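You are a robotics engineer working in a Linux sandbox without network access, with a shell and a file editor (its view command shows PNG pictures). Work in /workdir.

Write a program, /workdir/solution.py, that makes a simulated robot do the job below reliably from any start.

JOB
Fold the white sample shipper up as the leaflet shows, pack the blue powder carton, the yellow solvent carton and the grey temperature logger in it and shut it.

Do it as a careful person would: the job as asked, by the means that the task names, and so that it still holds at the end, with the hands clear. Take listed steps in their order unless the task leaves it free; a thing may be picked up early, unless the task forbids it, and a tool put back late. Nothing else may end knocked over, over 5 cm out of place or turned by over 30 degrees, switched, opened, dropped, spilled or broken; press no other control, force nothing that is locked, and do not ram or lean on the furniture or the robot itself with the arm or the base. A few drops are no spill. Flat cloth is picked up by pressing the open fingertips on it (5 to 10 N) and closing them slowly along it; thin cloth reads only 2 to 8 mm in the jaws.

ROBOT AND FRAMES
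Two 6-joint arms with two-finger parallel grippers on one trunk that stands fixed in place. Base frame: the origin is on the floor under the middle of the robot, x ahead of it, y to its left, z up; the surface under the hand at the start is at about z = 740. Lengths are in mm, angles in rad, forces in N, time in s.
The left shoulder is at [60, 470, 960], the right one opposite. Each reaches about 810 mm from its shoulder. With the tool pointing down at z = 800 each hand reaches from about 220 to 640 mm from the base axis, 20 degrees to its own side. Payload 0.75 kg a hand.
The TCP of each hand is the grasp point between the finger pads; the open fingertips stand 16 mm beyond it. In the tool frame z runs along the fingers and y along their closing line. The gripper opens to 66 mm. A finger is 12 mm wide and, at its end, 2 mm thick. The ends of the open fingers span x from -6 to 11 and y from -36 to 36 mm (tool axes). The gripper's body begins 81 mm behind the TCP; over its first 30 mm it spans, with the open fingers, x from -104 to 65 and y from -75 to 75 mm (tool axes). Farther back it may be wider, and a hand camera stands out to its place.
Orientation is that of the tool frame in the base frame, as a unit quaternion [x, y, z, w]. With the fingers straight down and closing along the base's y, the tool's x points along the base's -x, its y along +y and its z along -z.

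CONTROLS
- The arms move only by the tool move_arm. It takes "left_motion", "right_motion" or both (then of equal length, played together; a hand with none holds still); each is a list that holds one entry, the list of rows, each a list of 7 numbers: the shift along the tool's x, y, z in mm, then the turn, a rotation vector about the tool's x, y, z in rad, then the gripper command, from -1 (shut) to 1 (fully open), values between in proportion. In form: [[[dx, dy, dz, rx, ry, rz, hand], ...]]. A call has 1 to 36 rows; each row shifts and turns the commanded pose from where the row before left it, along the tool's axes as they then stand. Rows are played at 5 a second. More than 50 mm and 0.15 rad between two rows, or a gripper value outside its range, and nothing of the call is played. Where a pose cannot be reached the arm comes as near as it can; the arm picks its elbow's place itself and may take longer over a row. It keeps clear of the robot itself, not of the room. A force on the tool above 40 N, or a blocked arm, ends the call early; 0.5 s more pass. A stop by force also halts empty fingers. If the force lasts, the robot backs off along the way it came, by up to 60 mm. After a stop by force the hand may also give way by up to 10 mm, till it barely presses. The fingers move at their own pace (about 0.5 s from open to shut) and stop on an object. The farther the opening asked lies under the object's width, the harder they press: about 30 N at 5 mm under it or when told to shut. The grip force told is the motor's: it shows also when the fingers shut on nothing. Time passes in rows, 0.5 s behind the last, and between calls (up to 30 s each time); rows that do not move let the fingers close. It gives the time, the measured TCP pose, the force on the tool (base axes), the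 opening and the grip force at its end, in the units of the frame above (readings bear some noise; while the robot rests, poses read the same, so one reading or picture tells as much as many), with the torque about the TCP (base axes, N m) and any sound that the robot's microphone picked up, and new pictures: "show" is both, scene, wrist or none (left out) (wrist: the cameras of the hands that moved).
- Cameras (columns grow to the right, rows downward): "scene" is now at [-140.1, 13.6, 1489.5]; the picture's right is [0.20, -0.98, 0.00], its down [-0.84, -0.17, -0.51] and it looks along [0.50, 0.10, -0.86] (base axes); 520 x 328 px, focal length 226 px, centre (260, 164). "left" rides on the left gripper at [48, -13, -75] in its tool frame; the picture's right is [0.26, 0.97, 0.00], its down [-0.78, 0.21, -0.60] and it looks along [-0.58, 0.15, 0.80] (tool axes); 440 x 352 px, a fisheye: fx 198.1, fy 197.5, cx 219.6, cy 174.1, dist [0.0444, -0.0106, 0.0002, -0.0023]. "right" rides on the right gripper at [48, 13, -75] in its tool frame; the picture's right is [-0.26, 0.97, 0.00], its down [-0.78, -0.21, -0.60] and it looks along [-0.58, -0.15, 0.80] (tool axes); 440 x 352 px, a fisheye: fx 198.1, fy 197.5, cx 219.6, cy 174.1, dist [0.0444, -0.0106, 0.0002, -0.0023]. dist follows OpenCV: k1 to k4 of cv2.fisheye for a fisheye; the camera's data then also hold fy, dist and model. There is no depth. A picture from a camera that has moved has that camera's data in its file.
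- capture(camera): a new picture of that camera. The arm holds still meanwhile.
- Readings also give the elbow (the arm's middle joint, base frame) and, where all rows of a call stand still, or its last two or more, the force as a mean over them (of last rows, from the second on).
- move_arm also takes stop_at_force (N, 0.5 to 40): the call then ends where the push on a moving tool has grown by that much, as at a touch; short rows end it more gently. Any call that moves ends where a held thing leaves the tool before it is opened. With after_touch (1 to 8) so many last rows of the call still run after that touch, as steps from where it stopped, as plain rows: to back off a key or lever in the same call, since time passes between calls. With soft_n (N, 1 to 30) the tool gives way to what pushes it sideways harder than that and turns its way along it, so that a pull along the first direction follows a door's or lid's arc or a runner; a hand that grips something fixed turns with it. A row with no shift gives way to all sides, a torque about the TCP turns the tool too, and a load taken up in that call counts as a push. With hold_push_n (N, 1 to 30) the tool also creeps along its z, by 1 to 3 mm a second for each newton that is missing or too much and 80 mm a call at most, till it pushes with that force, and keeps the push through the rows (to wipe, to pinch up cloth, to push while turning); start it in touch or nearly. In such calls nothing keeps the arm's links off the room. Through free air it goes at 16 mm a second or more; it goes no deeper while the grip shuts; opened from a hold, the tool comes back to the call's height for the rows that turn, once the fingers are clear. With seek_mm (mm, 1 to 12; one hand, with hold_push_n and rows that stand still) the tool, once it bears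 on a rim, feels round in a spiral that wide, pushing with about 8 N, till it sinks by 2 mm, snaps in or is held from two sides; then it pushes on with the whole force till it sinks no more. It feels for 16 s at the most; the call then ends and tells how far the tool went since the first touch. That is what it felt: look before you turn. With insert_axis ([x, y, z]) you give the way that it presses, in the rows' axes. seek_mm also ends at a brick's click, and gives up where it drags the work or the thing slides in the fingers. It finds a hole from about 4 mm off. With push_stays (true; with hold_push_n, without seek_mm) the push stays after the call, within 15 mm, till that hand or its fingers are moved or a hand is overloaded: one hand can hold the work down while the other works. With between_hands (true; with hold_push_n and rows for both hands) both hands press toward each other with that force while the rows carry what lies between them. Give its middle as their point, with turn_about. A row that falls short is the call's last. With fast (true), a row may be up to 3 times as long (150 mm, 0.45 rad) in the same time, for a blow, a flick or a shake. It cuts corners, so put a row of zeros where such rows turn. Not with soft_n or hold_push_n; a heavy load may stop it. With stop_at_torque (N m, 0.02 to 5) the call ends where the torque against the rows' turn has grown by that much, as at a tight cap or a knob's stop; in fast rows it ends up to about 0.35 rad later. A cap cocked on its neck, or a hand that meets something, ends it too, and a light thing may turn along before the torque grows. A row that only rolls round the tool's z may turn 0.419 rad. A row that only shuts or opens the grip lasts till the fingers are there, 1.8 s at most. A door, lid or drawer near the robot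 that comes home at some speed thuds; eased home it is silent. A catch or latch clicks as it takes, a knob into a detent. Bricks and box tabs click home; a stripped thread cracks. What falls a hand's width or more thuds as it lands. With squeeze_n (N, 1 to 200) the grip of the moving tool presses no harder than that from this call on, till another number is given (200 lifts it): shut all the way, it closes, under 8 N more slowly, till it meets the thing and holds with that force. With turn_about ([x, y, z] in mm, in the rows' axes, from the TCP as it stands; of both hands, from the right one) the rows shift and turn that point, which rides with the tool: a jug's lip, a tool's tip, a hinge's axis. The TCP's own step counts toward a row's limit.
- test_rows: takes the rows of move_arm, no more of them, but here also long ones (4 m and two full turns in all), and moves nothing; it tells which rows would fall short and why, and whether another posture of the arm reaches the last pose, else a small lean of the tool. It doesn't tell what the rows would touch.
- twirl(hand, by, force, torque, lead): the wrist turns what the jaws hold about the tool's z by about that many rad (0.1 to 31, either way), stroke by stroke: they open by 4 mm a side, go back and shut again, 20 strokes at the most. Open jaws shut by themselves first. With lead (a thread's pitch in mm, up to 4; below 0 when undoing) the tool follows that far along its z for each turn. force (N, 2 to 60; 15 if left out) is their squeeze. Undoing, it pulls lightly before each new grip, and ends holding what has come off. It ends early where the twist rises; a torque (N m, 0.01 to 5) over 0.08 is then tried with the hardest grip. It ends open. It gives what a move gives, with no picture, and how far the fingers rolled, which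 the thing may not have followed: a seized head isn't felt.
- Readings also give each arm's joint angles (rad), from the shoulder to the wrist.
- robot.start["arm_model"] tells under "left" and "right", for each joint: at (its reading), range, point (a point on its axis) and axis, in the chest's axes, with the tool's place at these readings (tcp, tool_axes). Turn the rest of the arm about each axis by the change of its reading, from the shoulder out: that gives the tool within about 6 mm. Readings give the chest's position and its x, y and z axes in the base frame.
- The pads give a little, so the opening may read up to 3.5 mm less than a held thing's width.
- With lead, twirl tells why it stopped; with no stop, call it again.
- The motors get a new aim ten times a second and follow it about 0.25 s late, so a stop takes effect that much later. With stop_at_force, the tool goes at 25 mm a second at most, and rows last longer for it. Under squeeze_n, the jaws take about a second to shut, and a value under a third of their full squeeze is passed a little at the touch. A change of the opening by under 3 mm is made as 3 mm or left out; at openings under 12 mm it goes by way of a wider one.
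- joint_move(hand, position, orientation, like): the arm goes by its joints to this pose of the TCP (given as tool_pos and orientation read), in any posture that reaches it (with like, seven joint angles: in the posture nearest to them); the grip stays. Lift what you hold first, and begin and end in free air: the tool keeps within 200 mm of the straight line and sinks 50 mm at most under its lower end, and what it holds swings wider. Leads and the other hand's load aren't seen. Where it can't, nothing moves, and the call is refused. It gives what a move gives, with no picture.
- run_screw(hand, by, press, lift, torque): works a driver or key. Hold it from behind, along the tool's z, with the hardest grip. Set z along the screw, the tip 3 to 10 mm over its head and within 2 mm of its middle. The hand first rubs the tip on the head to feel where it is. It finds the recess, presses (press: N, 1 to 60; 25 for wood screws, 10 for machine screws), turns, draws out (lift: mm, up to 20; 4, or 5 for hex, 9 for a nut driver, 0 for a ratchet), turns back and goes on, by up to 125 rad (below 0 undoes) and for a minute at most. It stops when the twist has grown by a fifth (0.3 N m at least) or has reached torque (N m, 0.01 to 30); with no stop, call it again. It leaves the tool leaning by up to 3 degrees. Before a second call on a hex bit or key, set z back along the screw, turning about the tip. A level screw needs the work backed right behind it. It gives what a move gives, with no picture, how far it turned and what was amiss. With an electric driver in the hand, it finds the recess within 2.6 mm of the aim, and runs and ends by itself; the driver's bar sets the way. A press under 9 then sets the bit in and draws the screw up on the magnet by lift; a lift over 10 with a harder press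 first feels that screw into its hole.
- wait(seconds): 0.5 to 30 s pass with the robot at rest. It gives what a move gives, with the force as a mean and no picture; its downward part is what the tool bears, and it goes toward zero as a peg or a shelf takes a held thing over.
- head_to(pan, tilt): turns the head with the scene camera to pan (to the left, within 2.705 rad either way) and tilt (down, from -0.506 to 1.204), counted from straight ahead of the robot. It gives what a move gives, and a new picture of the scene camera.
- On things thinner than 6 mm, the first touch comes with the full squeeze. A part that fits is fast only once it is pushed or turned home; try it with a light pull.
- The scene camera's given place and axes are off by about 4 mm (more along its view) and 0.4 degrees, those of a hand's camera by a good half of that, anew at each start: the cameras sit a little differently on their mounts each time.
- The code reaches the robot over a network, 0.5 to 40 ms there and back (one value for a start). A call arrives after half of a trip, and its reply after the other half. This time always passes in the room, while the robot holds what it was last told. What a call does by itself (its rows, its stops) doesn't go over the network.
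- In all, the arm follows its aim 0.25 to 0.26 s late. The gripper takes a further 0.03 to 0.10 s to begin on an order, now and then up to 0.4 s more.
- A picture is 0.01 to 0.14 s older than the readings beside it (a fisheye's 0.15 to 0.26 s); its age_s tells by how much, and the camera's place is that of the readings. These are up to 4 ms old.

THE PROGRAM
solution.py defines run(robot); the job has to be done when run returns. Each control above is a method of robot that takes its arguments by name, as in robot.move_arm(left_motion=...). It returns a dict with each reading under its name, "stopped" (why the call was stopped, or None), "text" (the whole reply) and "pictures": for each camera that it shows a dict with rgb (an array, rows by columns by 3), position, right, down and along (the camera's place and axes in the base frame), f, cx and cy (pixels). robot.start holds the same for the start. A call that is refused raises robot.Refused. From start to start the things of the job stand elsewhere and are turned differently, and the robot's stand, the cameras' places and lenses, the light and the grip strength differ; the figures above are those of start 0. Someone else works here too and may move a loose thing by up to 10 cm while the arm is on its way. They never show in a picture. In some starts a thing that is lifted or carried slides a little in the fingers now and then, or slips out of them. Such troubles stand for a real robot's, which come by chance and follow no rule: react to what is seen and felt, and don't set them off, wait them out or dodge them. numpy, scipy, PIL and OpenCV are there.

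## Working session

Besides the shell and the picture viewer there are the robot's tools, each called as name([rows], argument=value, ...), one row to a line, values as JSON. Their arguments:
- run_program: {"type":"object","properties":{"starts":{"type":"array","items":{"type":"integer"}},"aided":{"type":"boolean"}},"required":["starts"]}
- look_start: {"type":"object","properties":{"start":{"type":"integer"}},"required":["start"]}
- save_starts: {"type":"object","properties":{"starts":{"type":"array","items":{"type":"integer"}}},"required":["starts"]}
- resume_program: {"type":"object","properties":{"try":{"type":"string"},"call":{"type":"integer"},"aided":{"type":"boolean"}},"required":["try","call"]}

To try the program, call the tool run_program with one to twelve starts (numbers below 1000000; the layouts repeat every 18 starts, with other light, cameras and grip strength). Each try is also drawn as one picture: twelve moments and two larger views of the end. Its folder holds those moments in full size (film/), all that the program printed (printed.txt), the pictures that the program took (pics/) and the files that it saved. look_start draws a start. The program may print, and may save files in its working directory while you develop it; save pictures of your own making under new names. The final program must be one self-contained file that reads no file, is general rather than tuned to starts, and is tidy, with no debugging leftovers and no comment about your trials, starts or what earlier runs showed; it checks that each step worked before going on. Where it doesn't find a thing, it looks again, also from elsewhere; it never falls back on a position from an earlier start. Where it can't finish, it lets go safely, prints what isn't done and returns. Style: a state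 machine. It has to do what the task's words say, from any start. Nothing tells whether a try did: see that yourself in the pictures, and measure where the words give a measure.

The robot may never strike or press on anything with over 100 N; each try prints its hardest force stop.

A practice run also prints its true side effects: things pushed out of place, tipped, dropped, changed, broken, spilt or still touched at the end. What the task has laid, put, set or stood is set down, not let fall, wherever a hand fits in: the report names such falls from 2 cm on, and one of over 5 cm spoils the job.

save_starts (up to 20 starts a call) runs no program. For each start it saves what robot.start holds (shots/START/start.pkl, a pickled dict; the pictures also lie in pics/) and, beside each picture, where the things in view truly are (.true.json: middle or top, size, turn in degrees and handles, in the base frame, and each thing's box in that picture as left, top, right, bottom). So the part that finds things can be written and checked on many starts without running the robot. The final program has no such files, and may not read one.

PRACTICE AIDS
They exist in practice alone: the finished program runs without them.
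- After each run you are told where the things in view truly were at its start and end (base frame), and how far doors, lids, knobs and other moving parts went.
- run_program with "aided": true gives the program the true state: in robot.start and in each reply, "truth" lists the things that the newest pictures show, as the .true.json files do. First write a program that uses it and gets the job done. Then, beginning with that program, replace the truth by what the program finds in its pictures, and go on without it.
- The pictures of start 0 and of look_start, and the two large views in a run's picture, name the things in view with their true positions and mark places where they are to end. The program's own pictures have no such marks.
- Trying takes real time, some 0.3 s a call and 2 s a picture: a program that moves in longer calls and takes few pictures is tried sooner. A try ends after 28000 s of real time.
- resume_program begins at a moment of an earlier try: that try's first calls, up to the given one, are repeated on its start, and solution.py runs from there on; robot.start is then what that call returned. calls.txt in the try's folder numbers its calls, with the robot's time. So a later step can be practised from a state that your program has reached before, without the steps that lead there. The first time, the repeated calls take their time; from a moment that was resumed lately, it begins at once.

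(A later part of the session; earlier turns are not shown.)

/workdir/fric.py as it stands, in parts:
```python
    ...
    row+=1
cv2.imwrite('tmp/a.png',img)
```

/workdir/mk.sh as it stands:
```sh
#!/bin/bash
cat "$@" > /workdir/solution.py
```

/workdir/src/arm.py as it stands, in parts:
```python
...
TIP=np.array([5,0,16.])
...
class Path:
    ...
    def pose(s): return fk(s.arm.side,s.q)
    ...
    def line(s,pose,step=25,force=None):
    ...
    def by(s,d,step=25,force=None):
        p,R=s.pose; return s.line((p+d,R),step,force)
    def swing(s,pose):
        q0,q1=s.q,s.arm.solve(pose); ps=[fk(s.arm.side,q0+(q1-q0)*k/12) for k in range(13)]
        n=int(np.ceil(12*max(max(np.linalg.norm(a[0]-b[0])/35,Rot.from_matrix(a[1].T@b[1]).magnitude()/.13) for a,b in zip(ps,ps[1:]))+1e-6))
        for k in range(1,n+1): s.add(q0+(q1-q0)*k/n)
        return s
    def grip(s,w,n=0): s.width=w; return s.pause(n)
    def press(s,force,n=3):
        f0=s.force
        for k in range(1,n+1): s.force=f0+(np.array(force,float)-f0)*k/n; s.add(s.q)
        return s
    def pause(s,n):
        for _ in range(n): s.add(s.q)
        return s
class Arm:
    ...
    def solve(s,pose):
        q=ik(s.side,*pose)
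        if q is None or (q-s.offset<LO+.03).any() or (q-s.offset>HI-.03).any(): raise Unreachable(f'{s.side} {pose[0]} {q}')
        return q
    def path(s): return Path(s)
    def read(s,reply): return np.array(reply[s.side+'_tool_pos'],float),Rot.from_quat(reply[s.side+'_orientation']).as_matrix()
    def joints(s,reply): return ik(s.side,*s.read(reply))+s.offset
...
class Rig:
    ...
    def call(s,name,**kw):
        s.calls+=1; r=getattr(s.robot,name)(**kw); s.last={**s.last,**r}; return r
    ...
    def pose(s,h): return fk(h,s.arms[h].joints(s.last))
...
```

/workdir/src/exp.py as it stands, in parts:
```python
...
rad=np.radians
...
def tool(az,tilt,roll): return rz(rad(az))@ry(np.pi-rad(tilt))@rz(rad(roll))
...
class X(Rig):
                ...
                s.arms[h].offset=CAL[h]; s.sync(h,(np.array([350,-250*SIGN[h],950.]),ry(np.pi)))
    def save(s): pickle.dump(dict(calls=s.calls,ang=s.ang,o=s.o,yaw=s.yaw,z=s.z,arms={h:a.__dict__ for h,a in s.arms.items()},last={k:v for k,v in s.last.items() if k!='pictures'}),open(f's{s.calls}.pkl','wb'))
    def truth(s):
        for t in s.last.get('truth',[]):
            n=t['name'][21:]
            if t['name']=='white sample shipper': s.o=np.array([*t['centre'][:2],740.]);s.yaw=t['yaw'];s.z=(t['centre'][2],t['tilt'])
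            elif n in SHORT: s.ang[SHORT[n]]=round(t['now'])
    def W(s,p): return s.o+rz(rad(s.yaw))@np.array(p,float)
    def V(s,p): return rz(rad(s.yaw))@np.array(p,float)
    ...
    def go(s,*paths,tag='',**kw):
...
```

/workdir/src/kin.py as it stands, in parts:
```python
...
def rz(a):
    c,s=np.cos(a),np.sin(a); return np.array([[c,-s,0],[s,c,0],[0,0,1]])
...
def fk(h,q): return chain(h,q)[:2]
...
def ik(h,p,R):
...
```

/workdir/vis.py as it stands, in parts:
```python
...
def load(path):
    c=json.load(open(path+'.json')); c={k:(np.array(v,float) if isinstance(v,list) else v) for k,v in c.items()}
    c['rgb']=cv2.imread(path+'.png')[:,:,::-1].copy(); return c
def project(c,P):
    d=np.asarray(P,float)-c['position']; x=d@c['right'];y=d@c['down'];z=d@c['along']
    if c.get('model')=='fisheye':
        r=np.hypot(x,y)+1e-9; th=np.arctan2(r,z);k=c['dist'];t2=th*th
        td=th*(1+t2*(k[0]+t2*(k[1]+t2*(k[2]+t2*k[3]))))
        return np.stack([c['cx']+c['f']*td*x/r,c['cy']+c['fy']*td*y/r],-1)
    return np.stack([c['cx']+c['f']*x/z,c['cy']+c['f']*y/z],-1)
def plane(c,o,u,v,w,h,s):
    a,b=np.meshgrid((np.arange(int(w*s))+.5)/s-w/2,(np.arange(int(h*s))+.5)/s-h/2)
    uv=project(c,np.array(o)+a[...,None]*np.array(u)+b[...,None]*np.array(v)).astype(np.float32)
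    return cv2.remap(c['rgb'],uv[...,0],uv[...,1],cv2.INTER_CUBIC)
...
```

```bash
cd /workdir && head -22 runs/014_start2/printed.txt | cut -c1-200; ls runs/014_start2 runs/014_start2/pics; cat runs/014_start2/calls.txt | tail -25
```

```text
17   l err[-4.1  1.1 -1.9] F[-21. -10.   7.] w21.5 | [406.  68.] -86.0  LS=25
18   l err[-12.5   4.6  -4.5] F[-20. -12.   8.] w21.5 | [409.  66.] -87.0  LS=24
19 60  l err[-7.9  5.8  5.3] F[-15.  -7.   6.] w20.7 | [412.  64.] -89.0  LS=49
20   l err[-9.1  3.7  2.2] F[-21. -16.  15.] w21.1 | [414.  63.] -90.0  LS=35
21   l err[-9.8  1.2 -4.3] F[-15. -14.   8.] w21.5 | [415.  62.] -90.0  LS=8
23  | [415.  62.] -91.0  LS=8
24   l err[-11.3   4.2  -0.3] F[-16.  -8.   1.] w21.1 
25 90  l err[ 0.9  4.5 10.2] F[ -9. -10.  13.] w20.0 | [417.  61.] -92.0  LS=87
26   l err[-2.3  2.8  9.8] F[-14.  -7.  21.] w20.4 | [418.  60.] -93.0  LS=50
27   l err[-10.8   0.7  -3.2] F[-14. -13.   8.] w21.1 | [418.  60.] -93.0  LS=9
29  | [418.  60.] -93.0  LS=13
30   l err[ 0.2  0.2 -1.1] F[-0. -3. -7.] w20.0 
31 110  l err[-14.5  10.8   2.1] F[-22. -11.   7.] w20.0 | [417.  62.] -93.0  LS=25
32   l err[0.1 0.3 0.7] F[1. 2. 2.] w20.0 | [417.  62.] -93.0  LS=25
33   l err[ 1.6 -0.1  1.1] F[1. 3. 4.] w20.0 | [416.  62.] -93.0  LS=18
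35  | [416.  63.] -93.0  LS=16
36   l err[ 0.2 -0.8 -0. ] F[-2. -1. -7.] w20.0 
Traceback (most recent call last):
runs/014_start2:
calls.txt
film
film.png
pics
printed.txt
s17.pkl
s18.pkl
s19.pkl
s20.pkl
s21.pkl
s23.pkl
s24.pkl
s25.pkl
s26.pkl
s27.pkl
s29.pkl
s30.pkl
s31.pkl
s32.pkl
s33.pkl
s35.pkl
s36.pkl
solution.py

runs/014_start2/pics:
022_left.json
022_left.png
022_scene.json
022_scene.png
023_scene.json
023_scene.png
024_scene.json
024_scene.png
025_scene.json
025_scene.png
026_scene.json
026_scene.png
027_scene.json
027_scene.png
029_scene.json
029_scene.png
031_scene.json
031_scene.png
032_scene.json
032_scene.png
033_scene.json
033_scene.png
035_scene.json
035_scene.png
037_scene.json
037_scene.png
038_scene.json
038_scene.png
039_scene.json
039_scene.png
041_scene.json
041_scene.png
043_scene.json
043_scene.png
13 29.4 s move_arm
14 30.6 s move_arm
15 31.7 s move_arm
16 32.9 s move_arm
17 34.0 s move_arm
18 35.4 s move_arm
19 36.8 s move_arm
20 37.7 s move_arm
21 38.9 s move_arm
22 42.4 s wait
23 42.4 s capture
24 43.6 s move_arm
25 45.9 s move_arm
26 47.5 s move_arm
27 48.6 s move_arm
28 52.2 s wait
29 52.2 s capture
30 53.4 s move_arm
31 56.7 s move_arm
32 58.9 s move_arm
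33 60.0 s move_arm
34 63.6 s wait
35 63.6 s capture
36 64.8 s move_arm
37 68.8 s move_arm
```

View /workdir/runs/014_start2/film.png

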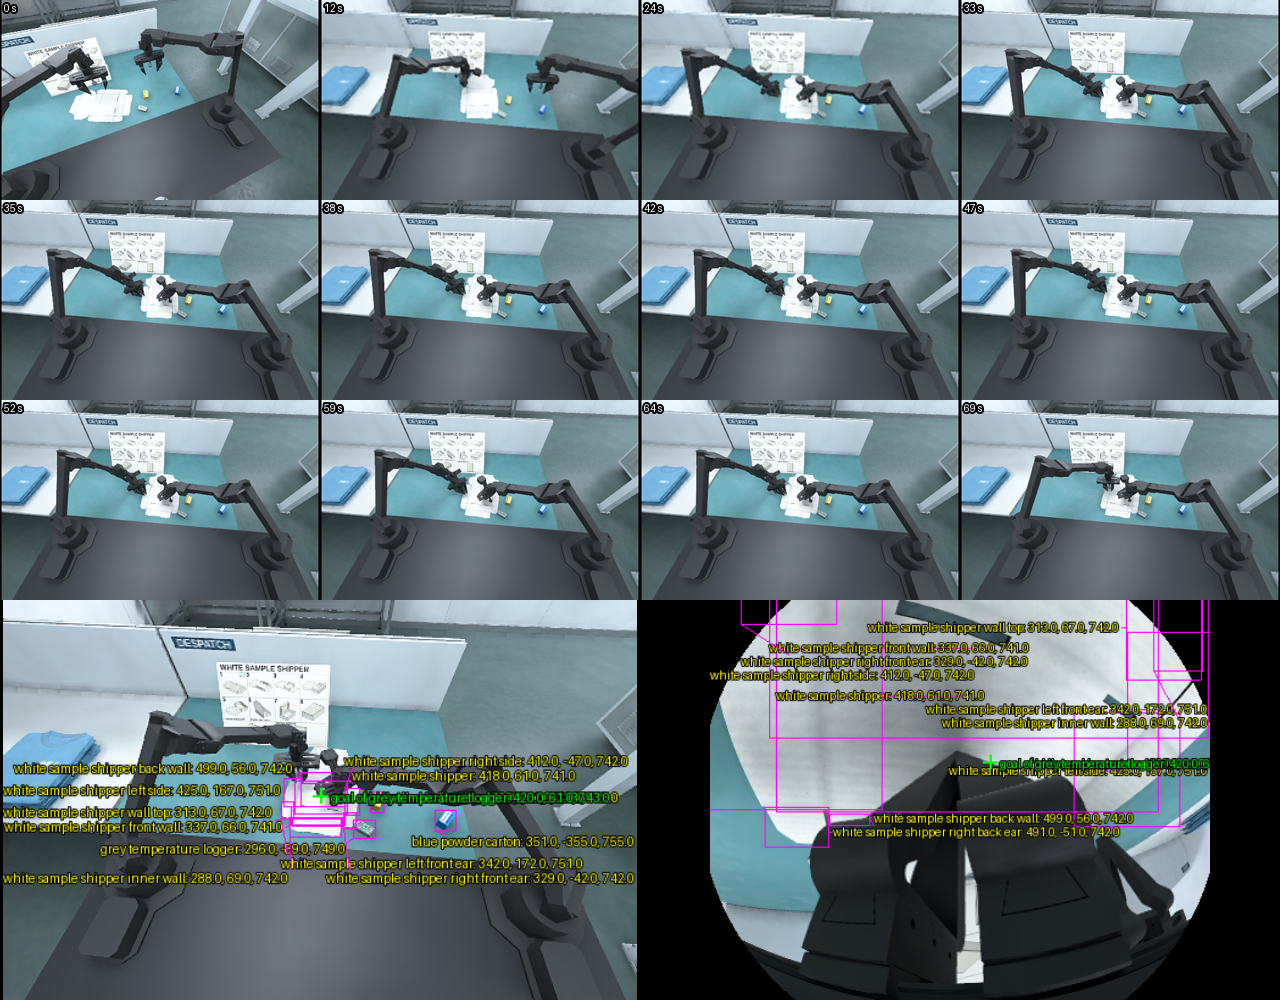

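```bash
cd /workdir
cat > e3.py <<'EOF'
def run(robot):
    x=X(robot);L,R=x.L,x.R
    x.go(R.path().swing((np.array([400,-90,900.]),tool(80,35,0))))
    for roll,w in ((0,66),(0,0),(90,0),(90,66),(-90,0),(-170,0)):
        x.go(L.path().grip(w).swing((np.array([420,110,860.]),tool(0,0,roll))).pause(3))
        x.call('capture',camera='right'); x.log.append((roll,w,dict(x.last)))
    pickle.dump(x.log,open('log.pkl','wb'))
EOF
./mk.sh src/kin.py src/arm.py src/exp.py e3.py; python3 -c "
exec(open('solution.py').read())
for r in (0,180): 
    R=tool(80,35,r);print(R@[-.58,-.15,.8],ik('right',np.array([400,-90,900.]),R))
for r in (0,90,-90,-170,170): print(ik('left',np.array([420,110,860.]),tool(0,0,r)))
"
```

```text
[ 0.3  0.9 -0.3] [ 0.7  0.4  1.8  0.7  0.6 -1.2]
[-0.2  0.  -1. ] [0.7 0.4 1.8 0.7 0.6 2. ]
[ 0.8  0.6  1.3 -0.   1.2  0.8]
[ 0.8  0.6  1.3 -0.   1.2 -0.8]
[ 0.8  0.6  1.3 -0.   1.2  2.4]
[ 0.8  0.6  1.3 -0.   1.2 -2.5]
[ 0.8  0.6  1.3 -0.   1.2 -2.2]
```

run_program(starts=[2], aided=true)

```text
start 2: the program ran to its end; ended at 32 s after 16 calls; force stops 0; side effects: none; picture: runs/015_start2/film.png
truly, at the start (base frame, mm): white sample shipper middle [431.0, 125.0, 741.0], turned -23.0 degrees; blue powder carton middle [351.0, -355.0, 755.0], turned -36.0 degrees; white sample shipper inside top [432.0, 127.0, 743.0], turned -23.0 degrees; yellow solvent carton middle [403.0, -133.0, 755.0], turned 165.0 degrees; grey temperature logger middle [309.0, -78.0, 749.0], turned -129.0 degrees; white sample shipper left front ear middle [300.0, 91.0, 741.0], turned to -0.0 degrees (shut 90.0, open 0.0); white sample shipper left side middle [332.0, 167.0, 741.0], turned to 0.0 degrees (shut 90.0, open 0.0); white sample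 shipper front wall middle [400.0, 51.0, 741.0], turned to -0.0 degrees (shut 90.0, open 0.0); white sample shipper wall top middle [390.0, 28.0, 741.0], turned to -0.0 degrees (shut 90.0, open 0.0); white sample shipper inner wall middle [381.0, 5.0, 741.0], turned to 0.0 degrees (shut 90.0, open 0.0); white sample shipper left back ear middle [363.0, 241.0, 741.0], turned to 0.0 degrees (shut 90.0, open 0.0); white sample shipper back wall middle [463.0, 200.0, 741.0], turned to -0.0 degrees (shut 90.0, open 0.0); white sample shipper right front ear middle [499.0, 7.0, 741.0], turned to -0.0 degrees (shut 90.0, open 0.0); white sample shipper right side middle [531.0, 83.0, 741.0], turned to 0.0 degrees (shut 90.0, open 0.0); white sample shipper left lid wing middle [403.0, 310.0, 741.0], turned to 0.0 degrees (shut 90.0, open 0.0); white sample shipper lid middle [492.0, 269.0, 741.0], turned to -0.0 degrees (shut 90.0, open 0.0)
truly, at the end (base frame, mm): white sample shipper middle [431.0, 125.0, 741.0], turned -23.0 degrees; blue powder carton middle [351.0, -355.0, 755.0], turned -36.0 degrees; white sample shipper inside top [432.0, 127.0, 743.0], turned -23.0 degrees; yellow solvent carton middle [403.0, -133.0, 755.0], turned 165.0 degrees; grey temperature logger middle [309.0, -78.0, 749.0], turned -129.0 degrees; white sample shipper front wall middle [400.0, 51.0, 741.0], turned to -0.0 degrees (shut 90.0, open 0.0); white sample shipper wall top middle [390.0, 28.0, 741.0], turned to -0.0 degrees (shut 90.0, open 0.0); white sample shipper back wall middle [463.0, 200.0, 741.0], turned to -0.0 degrees (shut 90.0, open 0.0); white sample shipper left side middle [332.0, 167.0, 741.0], turned to 0.0 degrees (shut 90.0, open 0.0); white sample shipper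 right side middle [531.0, 83.0, 741.0], turned to 0.0 degrees (shut 90.0, open 0.0); white sample shipper inner wall middle [381.0, 5.0, 741.0], turned to 0.0 degrees (shut 90.0, open 0.0); white sample shipper left front ear middle [300.0, 91.0, 741.0], turned to -0.0 degrees (shut 90.0, open 0.0); white sample shipper right front ear middle [499.0, 7.0, 741.0], turned to -0.0 degrees (shut 90.0, open 0.0); white sample shipper left back ear middle [363.0, 241.0, 741.0], turned to 0.0 degrees (shut 90.0, open 0.0); white sample shipper right back ear middle [562.0, 157.0, 741.0], turned to 0.0 degrees (shut 90.0, open 0.0); white sample shipper lid middle [492.0, 269.0, 741.0], turned to -0.0 degrees (shut 90.0, open 0.0)
truly, parts that move: white sample shipper left front ear turns from 90 (shut) to 0 (open) degrees: -0 at the start, -0 to -0 on the way, -0 at the end; white sample shipper left side turns from 90 (shut) to 0 (open) degrees: 0 at the start, 0 to 0 on the way, 0 at the end; white sample shipper front wall turns from 90 (shut) to 0 (open) degrees: -0 at the start, -0 to -0 on the way, -0 at the end; white sample shipper wall top turns from 90 (shut) to 0 (open) degrees: -0 at the start, -0 to -0 on the way, -0 at the end; white sample shipper inner wall turns from 90 (shut) to 0 (open) degrees: 0 at the start, 0 to 0 on the way, 0 at the end; white sample shipper left back ear turns from 90 (shut) to 0 (open) degrees: 0 at the start, 0 to 0 on the way, 0 at the end; white sample shipper back wall turns from 90 (shut) to 0 (open) degrees: -0 at the start, -0 to -0 on the way, -0 at the end; white sample shipper right front ear turns from 90 (shut) to 0 (open) degrees: -0 at the start, -0 to -0 on the way, -0 at the end
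3   r err[-0.8 -1.1 -0.2] F[-3. -6.  2.] w65.9 
4   l err[-0.2  0.4 -1.9] F[-13.   6.   1.] w65.9 
6   l err[ 0.2  0.1 -1.7] F[-11.   5.   1.] w0.0 
8   l err[ 1.5 -1.  -0.3] F[-3.  1.  2.] w0.0 
10   l err[ 1.9 -1.2 -0.5] F[-2.  1.  2.] w65.5 
12   l err[ 1.5 -1.6 -1.1] F[-5.  2.  1.] w0.0 
15   l err[ 2.2 -1.  -1.8] F[-3.  2.  2.] w0.0
```

```bash
cd /workdir && cat > tmp/hand.py <<'EOF'
import sys,pickle;sys.path[:0]=['.','src']
from kin import *
from vis import *
log=pickle.load(open('runs/015_start2/log.pkl','rb'))
CAL={'left':np.radians([-0.76,0.25,-0.29,1.33,1.15,1.29]),'right':np.radians([-0.48,0.01,-0.54,-0.03,2.16,0.66])}
ims=[]
for roll,w,r in log:
    c=dict(r['pictures']['right'])
    for k in ('position','right','down','along'): c[k]=np.array(c[k],float)
    P={}
    for h in CAL:
        p,R=np.array(r[h+'_tool_pos']),Rot.from_quat(r[h+'_orientation']).as_matrix(); P[h]=(p,R,*fk(h,ik(h,p,R)+CAL[h]))
    p,R,p1,R1=P['right'];D=R1@R.T
    c['position']=p1+D@(c['position']-p)
    for k in ('right','down','along'): c[k]=D@c[k]
    _,_,p,R=P['left']
    # plane through the tool axis, facing the camera
    ax=R[:,0] if roll in(0,-170) else R[:,1]
    im=plane(c,p-R[:,2]*90,ax,R[:,2],260,240,1.6).copy()
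    im=(255*(im/255.)**.55).astype(np.uint8)
    for v in range(-120,121,20):
        cv2.line(im,(int((v+130)*1.6),0),(int((v+130)*1.6),8 if v else 384),(255,0,0),1); cv2.putText(im,str(v),(int((v+130)*1.6)-12,18),0,.3,(255,0,0))
    for z in range(-200,21,20):
        y=int((z+210)*1.6); cv2.line(im,(0,y),(8,y),(255,0,0),1); cv2.putText(im,str(z),(10,y+3),0,.3,(255,0,0))
    cv2.putText(im,f'roll {roll} w {w} cam {((c["position"]-p)@R).round()}',(60,375),0,.45,(255,0,0))
    ims.append(im)
cv2.imwrite('tmp/a.png',np.vstack([np.hstack(ims[:3]),np.hstack(ims[3:])])[:,:,::-1])
EOF
python3 tmp/hand.py
```

```text
(no output)
```

View /workdir/tmp/a.png

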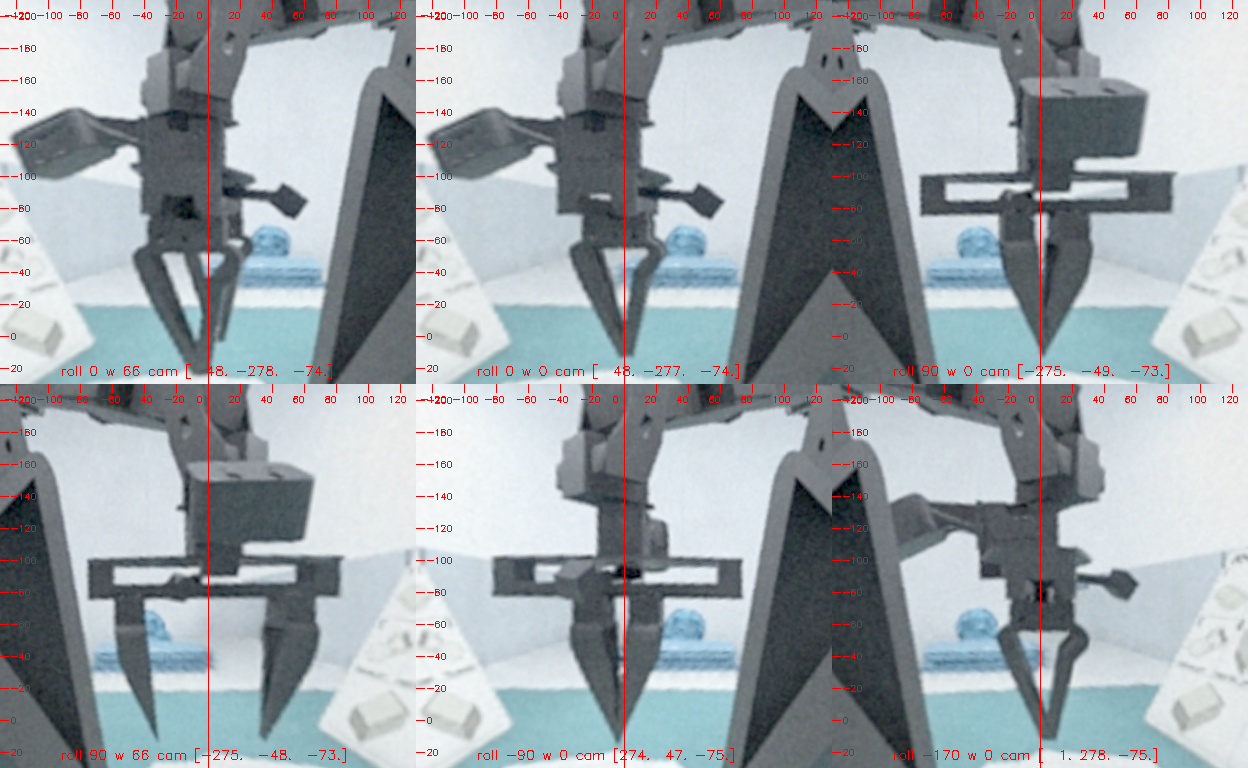

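```bash
cd /workdir
cat > src/box.py <<'EOF'
CARD=2.9
def mirrored(half): return half+[(-x,y) for x,y in half[::-1]]
def flipped(poly): return [(-x,y) for x,y in poly[::-1]]
SIDE=[(86.5,-55.7),(130,-55.7),(130,55.7),(86.5,55.7)]
FRONT_EAR=[(90,-111),(118.5,-111),(128.1,-91.7),(128.1,-55.6),(90,-55.6)]
BACK_EAR=[(90,55.8),(128.1,55.8),(128.1,85.4),(118.2,105.6),(90,105.6)]
WING=[(81.9,108.2),(91.4,110.7),(98.1,116.1),(106.6,126.7),(117.5,146.5),(117.5,189.7),(81.9,203.2)]
# name: parent, a point of the crease, the way the panel points when flat, outline
PANELS={'base':(None,(0,0),(0,0),mirrored([(86.5,-59),(86.5,59)])),
'LS':('base',(-86.5,0),(-1,0),flipped(SIDE)),'RS':('base',(86.5,0),(1,0),SIDE),
'LFE':('LS',(0,-55.6),(0,-1),flipped(FRONT_EAR)),'RFE':('RS',(0,-55.6),(0,-1),FRONT_EAR),
'LBE':('LS',(0,55.8),(0,1),flipped(BACK_EAR)),'RBE':('RS',(0,55.8),(0,1),BACK_EAR),
'FW':('base',(0,-59),(0,-1),mirrored([(88.3,-102),(88.3,-59)])),
'WT':('FW',(0,-102),(0,-1),mirrored([(84.5,-108.8),(84.5,-102)])),
'IW':('WT',(0,-108.8),(0,-1),mirrored([(81.4,-149.9),(84.2,-108.8)])),
'BW':('base',(0,59),(0,1),mirrored([(87,59),(87,102.2)])),
'LID':('BW',(0,102.2),(0,1),mirrored([(83,102.2),(83,210.2)])),
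'LW':('LID',(-81.9,0),(-1,0),flipped(WING)),'RW':('LID',(81.9,0),(1,0),WING),
'FL':('LID',(0,210.2),(0,1),mirrored([(77.7,210.2),(65.9,244.9)]))}
def frames(ang):
    out={}
    for n,(par,o,d,_) in PANELS.items():
        if par is None: out[n]=(np.zeros(3),np.eye(3)); continue
        p,R=out[par]; o=np.array([*o,CARD/2]); Q=Rot.from_rotvec(np.radians(ang.get(n,0))*np.array([d[1],-d[0],0])).as_matrix()
        out[n]=(p+R@(o-Q@o),R@Q)
    return out
EOF
cat > clear.py <<'EOF'
import numpy as np,itertools
from scipy.spatial import ConvexHull
def cub(x,y,z): return np.array(list(itertools.product(x,y,z)),float)
def parts(w):
    P={}
    for s in (1,-1):
        a=w/2; P['f%+d'%s]=np.vstack([cub((0,10),(s*a,s*(a+2)),(16,)),cub((-26,28),(s*a,s*(a+28)),(-55,)),cub((-22,20),(s*(a+4),s*(a+26)),(-80,))])
    P['rail']=cub((-18,15),(-75,75),(-103,-80));P['motor']=cub((-35,22),(-28,28),(-215,-95));P['d405']=cub((-104,-35),(-22,22),(-142,-97));P['eye']=cub((15,64),(-24,24),(-96,-70))
    return P
def dist(A,B):
    # signed distance of convex sets (lower bound from face normals of the Minkowski difference)
    D=(A[:,None]-B[None]).reshape(-1,3); return ConvexHull(D,qhull_options='QJ').equations[:,3].max()
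def hand(pose,w): return {k:v@pose[1].T+pose[0] for k,v in parts(w).items()}
def gap(H1,H2):
    best=(999,'','')
    for k,a in H1.items():
        for l,b in H2.items():
            if max((a.min(0)-b.max(0)).max(),(b.min(0)-a.max(0)).max())>min(best[0],60): continue
            best=min(best,(round(dist(a,b),1),k,l))
    return best
def solids(PANELS,frames,ang,o,Rb):
    F=frames(ang);S={}
    for n,(_,_,_,poly) in PANELS.items():
        p,R=F[n]; v=np.array([(x,y,z) for x,y in poly for z in (0,2.9)]); S[n]=(v@R.T+p)@Rb.T+o
    return S
EOF
cat >> src/exp.py <<'EOF'
def grasp(head,lean=(0,0)): return Rot.from_rotvec(rad([-lean[1],lean[0],0])).as_matrix()@rz(rad(head))@np.diag([1.,-1,-1])
def _P(s,p,head,lean=(0,0),y=0,x=5):
    R=rz(rad(s.yaw))@grasp(head,lean); return s.W(p)-R@np.array([x,y,16.]),R
X.P=_P
def _item(s,name):
    return [t for t in s.last['truth'] if t['name'].startswith(name)][0]
X.item=_item
def carry(x,arm,t,to,head):
    c=np.array(t['centre']);h0=t['yaw']+180*round((head-t['yaw'])/180)
    def G(p,z,h): R=grasp(h); return np.array([*p[:2],740+z])-R@TIP,R
    x.go(arm.path().grip(66).swing(G(c,80,h0)).line(G(c,5,h0),15).pause(1).grip(0,4).line(G(c,70,h0)).swing(G(to,70,head)).line(G(to,5,head),15).pause(1).grip(66,3).line(G(to,80,head)))
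EOF
cat > e4.py <<'EOF'
def run(robot):
    x=X(robot);L,R=x.L,x.R
    x.call('head_to',pan=0.0,tilt=.95);x.truth()
    y,g=x.item('yellow'),x.item('grey')
    carry(x,R,y,(450,-330),180);carry(x,R,g,(450,-260),180)
    for i in range(2):
        D=lambda z:x.P([-109,81,z],180)
        x.go(L.path().grip(40).swing(D(40)).line(D(3),10).press([0,0,-15]),show='scene')
        o0,y0=x.o.copy(),x.yaw; p=L.path()
        for k in np.linspace(0,1,15)[1:]:
            x.o=o0+k*(np.array([420,-10,740])-o0);x.yaw=y0+k*(0-y0);p.line(D(3))
        x.go(p,show='scene')
        x.go(L.path().by([0,0,50],force=[0,0,0]),show='scene')
    H=lambda z:x.P([0,40,z],90,(0,30),x=8)
    x.go(L.path().grip(0).swing(H(40)).line(H(3),8).press([0,0,-15]),show='scene')
    for s in (-1,1):
        # right hand, eye toward -y; working finger is the outer one
        F=lambda a,r,z=0:x.P([s*(86.5+r*np.cos(rad(a))),-30,z+r*np.sin(rad(a))],-90,(s*15,-12),y=-s*33)
        f=lambda a,n:x.V([-s*n*np.cos(rad(a)),0,-n*np.sin(rad(a))])
        x.go(R.path().grip(66).swing(F(0,52,70)).line(F(0,52,15)).line(F(0,52),6).press([0,0,-2]).line(F(0,43.5),3).press(f(0,4)+[0,0,-1]),show='both')
        p=R.path()
        for a in range(5,46,5): p.line(F(a,43.5),force=f(a,4))
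        x.go(p,show='both')
        x.go(R.path().press([0,0,0]).line(F(45,55),5).line(F(20,58),10),show='both')
        x.go(R.path().line(F(0,50,8),8).line(F(0,42,8),4))
        p=R.path()
        for a in range(30,76,5): p.line(F(a,43.5,-10))
        x.go(p,show='both')
        p=R.path()
        for a in range(80,111,5): p.line(F(a,33))
        x.go(p,show='both')
        x.go(R.path().line(F(70,35),8).line(F(70,35,50)),show='both')
EOF
cat > dry.py <<'EOF'
"""dry run of solution.py against a fake robot: prints reach errors and hand-hand clearances"""
import sys,numpy as np,pickle,json,os
from clear import *
src=open('/workdir/solution.py').read();G={};exec(src,G);Rot=G['Rot'];os.chdir('/workdir/tmp')
class Fake:
    def __init__(s,state):
        s.start=pickle.load(open('/workdir/shots/2/start.pkl','rb'));s.start['truth']=json.load(open('/workdir/shots/2/pics/000_scene.true.json'))['things']
        s.pose={}
        if state: s.start['truth']=[]
    def __getattr__(s,n): return lambda **k:dict(stopped=None,text='',truth=s.start['truth'] if n=='head_to' else [])
X=G['X']
def go(s,*paths,tag='',**kw):
    n=max(len(p.steps) for p in paths);best=(999,);low=999;q5=9;back=999;dq=0
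    for p in paths:p.pause(n-len(p.steps))
    for k in range(n):
        for p in paths:
            q,w,f=p.steps[k];dq=max(dq,abs(q-p.arm.q).max());p.arm.q,p.arm.width,p.arm.force=q,w,f
        H={h:hand(G['fk'](h,a.q),a.width) for h,a in s.arms.items()}
        best=min(best,gap(H['left'],H['right']))
        for p in paths:
            h=H[p.arm.side];low=min(low,min(v[:,2].min()-740 for kk,v in h.items() if kk[0]!='f'));q5=min(q5,p.arm.q[4]);back=min(back,min(v[:,0].min() for v in h.values()))
    s.calls+=1;print(s.calls,tag,[p.arm.side[0] for p in paths],n,'hands',best,'low %.0f xmin %.0f q5 %.2f dq %.2f'%(low,back,q5,dq),'q6',[round(p.arm.q[5],1) for p in paths])
def sync(s,h,pose):
    a=s.arms[h];a.cmd=pose;a.q=a.solve(pose);s.calls+=1
X.go=go;X.sync=sync;X.save=lambda s:None;X.look=lambda s,*a,**k:s.call('capture')
np.set_printoptions(legacy='1.25')
G['run'](Fake("X(robot,'" in src))
EOF
./mk.sh src/kin.py src/arm.py src/box.py src/exp.py e4.py; python3 dry.py
```

```text
4  ['r'] 38 hands (999,) low 91 xmin 298 q5 0.76 dq 0.10 q6 [0.3]
5  ['r'] 42 hands (999,) low 91 xmin 244 q5 0.82 dq 0.07 q6 [0.5]
6  ['l'] 12 hands (999,) low 89 xmin 292 q5 0.67 dq 0.09 q6 [0.2]
7  ['l'] 14 hands (999,) low 89 xmin 252 q5 0.68 dq 0.06 q6 [1.0]
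8  ['l'] 2 hands (999,) low 114 xmin 252 q5 0.94 dq 0.06 q6 [1.0]
9  ['l'] 8 hands (999,) low 89 xmin 252 q5 0.89 dq 0.03 q6 [1.0]
10  ['l'] 14 hands (999,) low 89 xmin 252 q5 0.89 dq 0.00 q6 [1.0]
11  ['l'] 2 hands (999,) low 114 xmin 252 q5 0.94 dq 0.06 q6 [1.0]
12  ['l'] 22 hands (999,) low 49 xmin 255 q5 0.63 dq 0.16 q6 [-1.3]
13  ['r'] 28 hands (27.2, 'd405', 'd405') low 71 xmin 210 q5 0.49 dq 0.06 q6 [-0.3]
14  ['r'] 9 hands (29.8, 'd405', 'rail') low 75 xmin 218 q5 0.51 dq 0.01 q6 [-0.3]
15  ['r'] 9 hands (29.5, 'd405', 'rail') low 91 xmin 207 q5 0.53 dq 0.03 q6 [-0.2]
16  ['r'] 4 hands (38.4, 'd405', 'rail') low 79 xmin 209 q5 0.51 dq 0.02 q6 [-0.3]
17  ['r'] 10 hands (25.4, 'd405', 'f-1') low 83 xmin 224 q5 0.53 dq 0.02 q6 [-0.4]
18  ['r'] 7 hands (24.4, 'd405', 'motor') low 102 xmin 256 q5 0.60 dq 0.02 q6 [-0.5]
19  ['r'] 5 hands (16.4, 'd405', 'f-1') low 103 xmin 250 q5 0.60 dq 0.06 q6 [-0.4]Traceback (most recent call last):
  File "/workdir/dry.py", line 27, in <module>
    G['run'](Fake("X(robot,'" in src))
    ~~~~~~~~^^^^^^^^^^^^^^^^^^^^^^^^^^
  File "<string>", line 211, in run
  File "<string>", line 58, in swing
  File "<string>", line 75, in solve
Unreachable: right [530.9 -39.3 834.6] None
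```

```bash
cd /workdir && cat > tmp/top.py <<'EOF'
import sys;sys.path[:0]=['.','src']
from vis import *
ims=[]
for s in range(18):
    c=load(f'shots/{s}/pics/000_scene')
    k=.29
    im=plane(c,[450,130,740],[0,-1,0],[-1,0,0],1380,760,k).copy()
    f=lambda x,y:(int((130-y+690)*k),int((450-x+380)*k))
    for x in (300,600): cv2.line(im,f(x,820),f(x,-560),(255,0,0),1)
    cv2.line(im,f(70,0),f(830,0),(255,0,0),1)
    cv2.putText(im,str(s),(3,14),0,.5,(255,255,0),2);ims.append(im)
cv2.imwrite('tmp/a.png',np.vstack([np.hstack(ims[i:i+3]) for i in range(0,18,3)])[:,:,::-1])
EOF
python3 tmp/top.py
```

```text
(no output)
```

View /workdir/tmp/a.png

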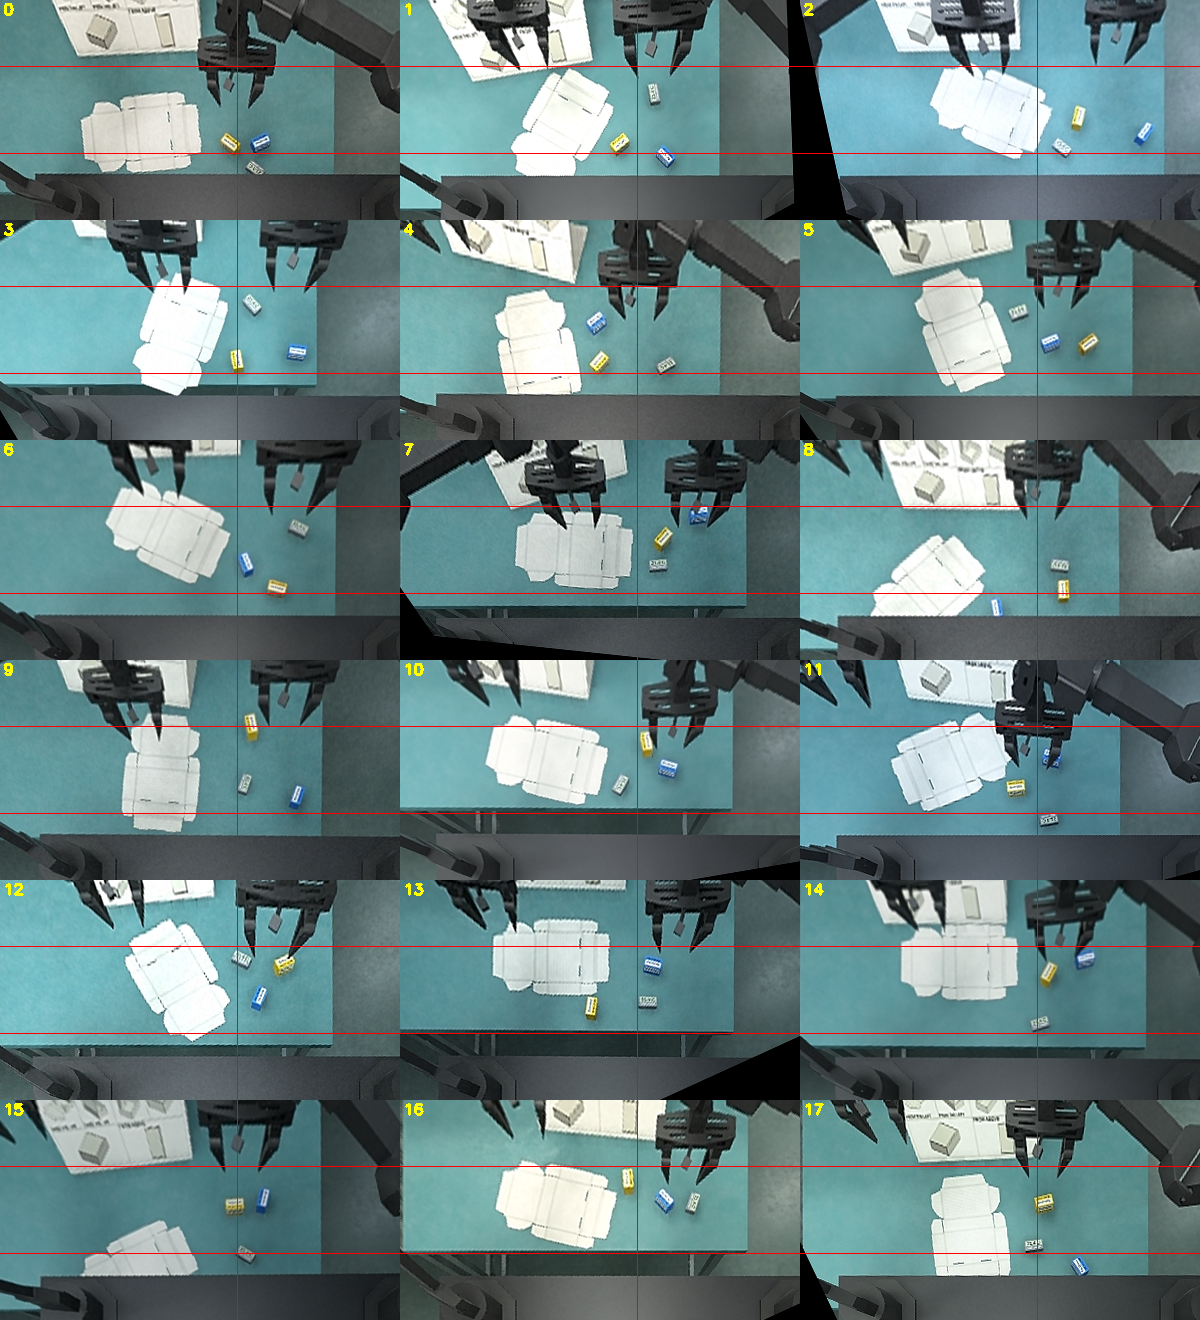

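```bash
cd /workdir
python3 - <<'EOF'
s=open('dry.py').read()
s=s.replace("def go(s,*paths,tag='',**kw):","def go(s,*paths,tag='',exp={},**kw):\n    s.ang.update(exp);S=solids(G['PANELS'],G['frames'],s.ang,s.o,G['rz'](np.radians(s.yaw)));S={k:v for k,v in S.items() if v[:,2].max()>746}")
s=s.replace("'q6',[round(p.arm.q[5],1) for p in paths])","'q6',[round(p.arm.q[5],1) for p in paths],[(h[0],*gap(H[h],S)) for h in H if gap(H[h],S)[0]<15])")
s=s.replace("q5=min(q5,p.arm.q[4])","q5=min(q5,p.arm.q[4]);q3=min(q3,p.arm.q[2])").replace("q5=9;","q5=9;q3=9;").replace("q5 %.2f dq %.2f'%(low,back,q5,dq)","q3 %.2f q5 %.2f dq %.2f'%(low,back,q3,q5,dq)")
open('dry.py','w').write(s)
s=open('src/exp.py').read()
s=s.replace("def go(s,*paths,tag='',**kw):","def go(s,*paths,tag='',exp={},**kw):")
open('src/exp.py','w').write(s)
EOF
cat > e4.py <<'EOF'
def side(x,A,s,y,head,ly):
    fy=33*s*np.sign(head); n='LS' if s<0 else 'RS'
    F=lambda a,r,z=0:x.P([s*(86.5+r*np.cos(rad(a))),y,z+r*np.sin(rad(a))],head,(s*10,ly),y=fy)
    f=lambda a,n:x.V([-s*n*np.cos(rad(a)),0,-n*np.sin(rad(a))])
    x.go(A.path().grip(66).swing(F(0,52,70)).line(F(0,52,15)).line(F(0,52),6).press([0,0,-2]).line(F(0,43.5),3).press(f(0,4)+[0,0,-1]),show='both')
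    p=A.path()
    for a in range(5,46,5): p.line(F(a,43.5),force=f(a,4))
    x.go(p,show='both')
    x.go(A.path().press([0,0,0]).line(F(45,55),5).line(F(20,58),10),show='both')
    x.go(A.path().line(F(0,50,8),8).line(F(0,41,8),4))
    p=A.path()
    for a in range(30,76,5): p.line(F(a,43.5,-10))
    x.go(p,show='both')
    p=A.path()
    for a in range(80,111,5): p.line(F(a,33))
    x.go(p,show='both',exp={n:106})
    x.go(A.path().line(F(70,35),8).line(F(70,35,40)),show='both',exp={n:90})
def run(robot):
    x=X(robot);L,R=x.L,x.R
    x.call('head_to',pan=0.0,tilt=.95);x.truth()
    y,g=x.item('yellow'),x.item('grey')
    carry(x,R,y,(450,-350),180);carry(x,R,g,(450,-280),180)
    D=lambda z:x.P([-109,81,z],200)
    x.go(L.path().grip(40).swing(D(40)).line(D(3),10).press([0,0,-15]),show='scene')
    o0,y0=x.o.copy(),x.yaw; p=L.path()
    for k in np.linspace(0,1,15)[1:]:
        x.o=o0+k*(np.array([400,-30,740])-o0);x.yaw=y0+k*(-25-y0);p.line(D(3))
    x.go(p,show='scene')
    x.go(L.path().by([0,0,50],force=[0,0,0]),show='scene')
    H=lambda z:x.P([40,-30,z],205,(12,-20))
    x.go(R.path().grip(0).swing(H(60)).line(H(20)).line(H(3),8).press([0,0,-15]),show='scene')
    side(x,L,-1,25,-90,5)
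    H=lambda z:x.P([-30,35,z],180,(-8,25))
    x.go(R.path().by([0,0,70],force=[0,0,0]).swing(x.P([130,-30,70],-90)))
    x.go(L.path().grip(0).swing(H(70)).line(H(20)).line(H(3),8).press([0,0,-15]),show='scene')
    side(x,R,1,-30,-90,-12)
EOF
./mk.sh src/kin.py src/arm.py src/box.py src/exp.py e4.py; python3 dry.py
```

```text
4  ['r'] 38 hands (999,) low 91 xmin 298 q3 1.46 q5 0.74 dq 0.10 q6 [0.3] []
5  ['r'] 43 hands (999,) low 91 xmin 244 q3 1.53 q5 0.80 dq 0.07 q6 [0.4] []
6  ['l'] 12 hands (999,) low 89 xmin 293 q3 1.87 q5 0.67 dq 0.09 q6 [0.6] []
7  ['l'] 14 hands (999,) low 89 xmin 275 q3 1.55 q5 0.68 dq 0.04 q6 [0.8] []
8  ['l'] 2 hands (999,) low 114 xmin 275 q3 1.53 q5 0.94 dq 0.06 q6 [0.8] []
9  ['r'] 14 hands (71.0, 'rail', 'rail') low 61 xmin 368 q3 1.45 q5 0.73 dq 0.08 q6 [0.3] []
10  ['l'] 25 hands (62.4, 'rail', 'rail') low 85 xmin 229 q3 1.54 q5 0.65 dq 0.14 q6 [2.2] []
11  ['l'] 9 hands (54.4, 'rail', 'rail') low 89 xmin 237 q3 1.53 q5 0.67 dq 0.01 q6 [2.2] []
12  ['l'] 9 hands (54.4, 'rail', 'rail') low 105 xmin 227 q3 1.53 q5 0.69 dq 0.03 q6 [2.2] []
13  ['l'] 5 hands (59.2, 'rail', 'rail') low 93 xmin 229 q3 1.58 q5 0.67 dq 0.02 q6 [2.2] []
14  ['l'] 10 hands (39.1, 'f-1', 'rail') low 97 xmin 242 q3 1.44 q5 0.70 dq 0.02 q6 [2.1] []
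15  ['l'] 7 hands (18.3, 'f-1', 'rail') low 116 xmin 271 q3 1.33 q5 0.82 dq 0.03 q6 [2.1] [('l', -4.3, 'f+1', 'LS')]
16  ['l'] 5 hands (24.5, 'f-1', 'rail') low 117 xmin 265 q3 1.37 q5 0.81 dq 0.05 q6 [2.1] []
17  ['r'] 14 hands (38.4, 'rail', 'rail') low 84 xmin 368 q3 0.79 q5 0.77 dq 0.08 q6 [-0.5] []
18  ['l'] 21 hands (45.5, 'd405', 'd405') low 56 xmin 272 q3 1.39 q5 0.70 dq 0.16 q6 [-0.0] []
19  ['r'] 18 hands (37.6, 'd405', 'd405') low 72 xmin 410 q3 0.89 q5 0.99 dq 0.10 q6 [-0.7] []
20  ['r'] 9 hands (32.4, 'd405', 'd405') low 76 xmin 399 q3 1.16 q5 1.00 dq 0.01 q6 [-0.6] []
21  ['r'] 9 hands (33.2, 'd405', 'd405') low 92 xmin 399 q3 1.12 q5 1.03 dq 0.02 q6 [-0.7] []
22  ['r'] 5 hands (36.5, 'd405', 'd405') low 80 xmin 408 q3 1.13 q5 1.00 dq 0.02 q6 [-0.6] []
23  ['r'] 10 hands (28.8, 'd405', 'd405') low 84 xmin 381 q3 1.18 q5 0.99 dq 0.01 q6 [-0.6] []
24  ['r'] 7 hands (24.6, 'rail', 'f+1') low 103 xmin 361 q3 1.27 q5 0.95 dq 0.02 q6 [-0.6] [('r', -4.5, 'f-1', 'RS')]
25  ['r'] 5 hands (28.5, 'rail', 'f+1') low 104 xmin 368 q3 1.23 q5 0.97 dq 0.04 q6 [-0.6] []
```

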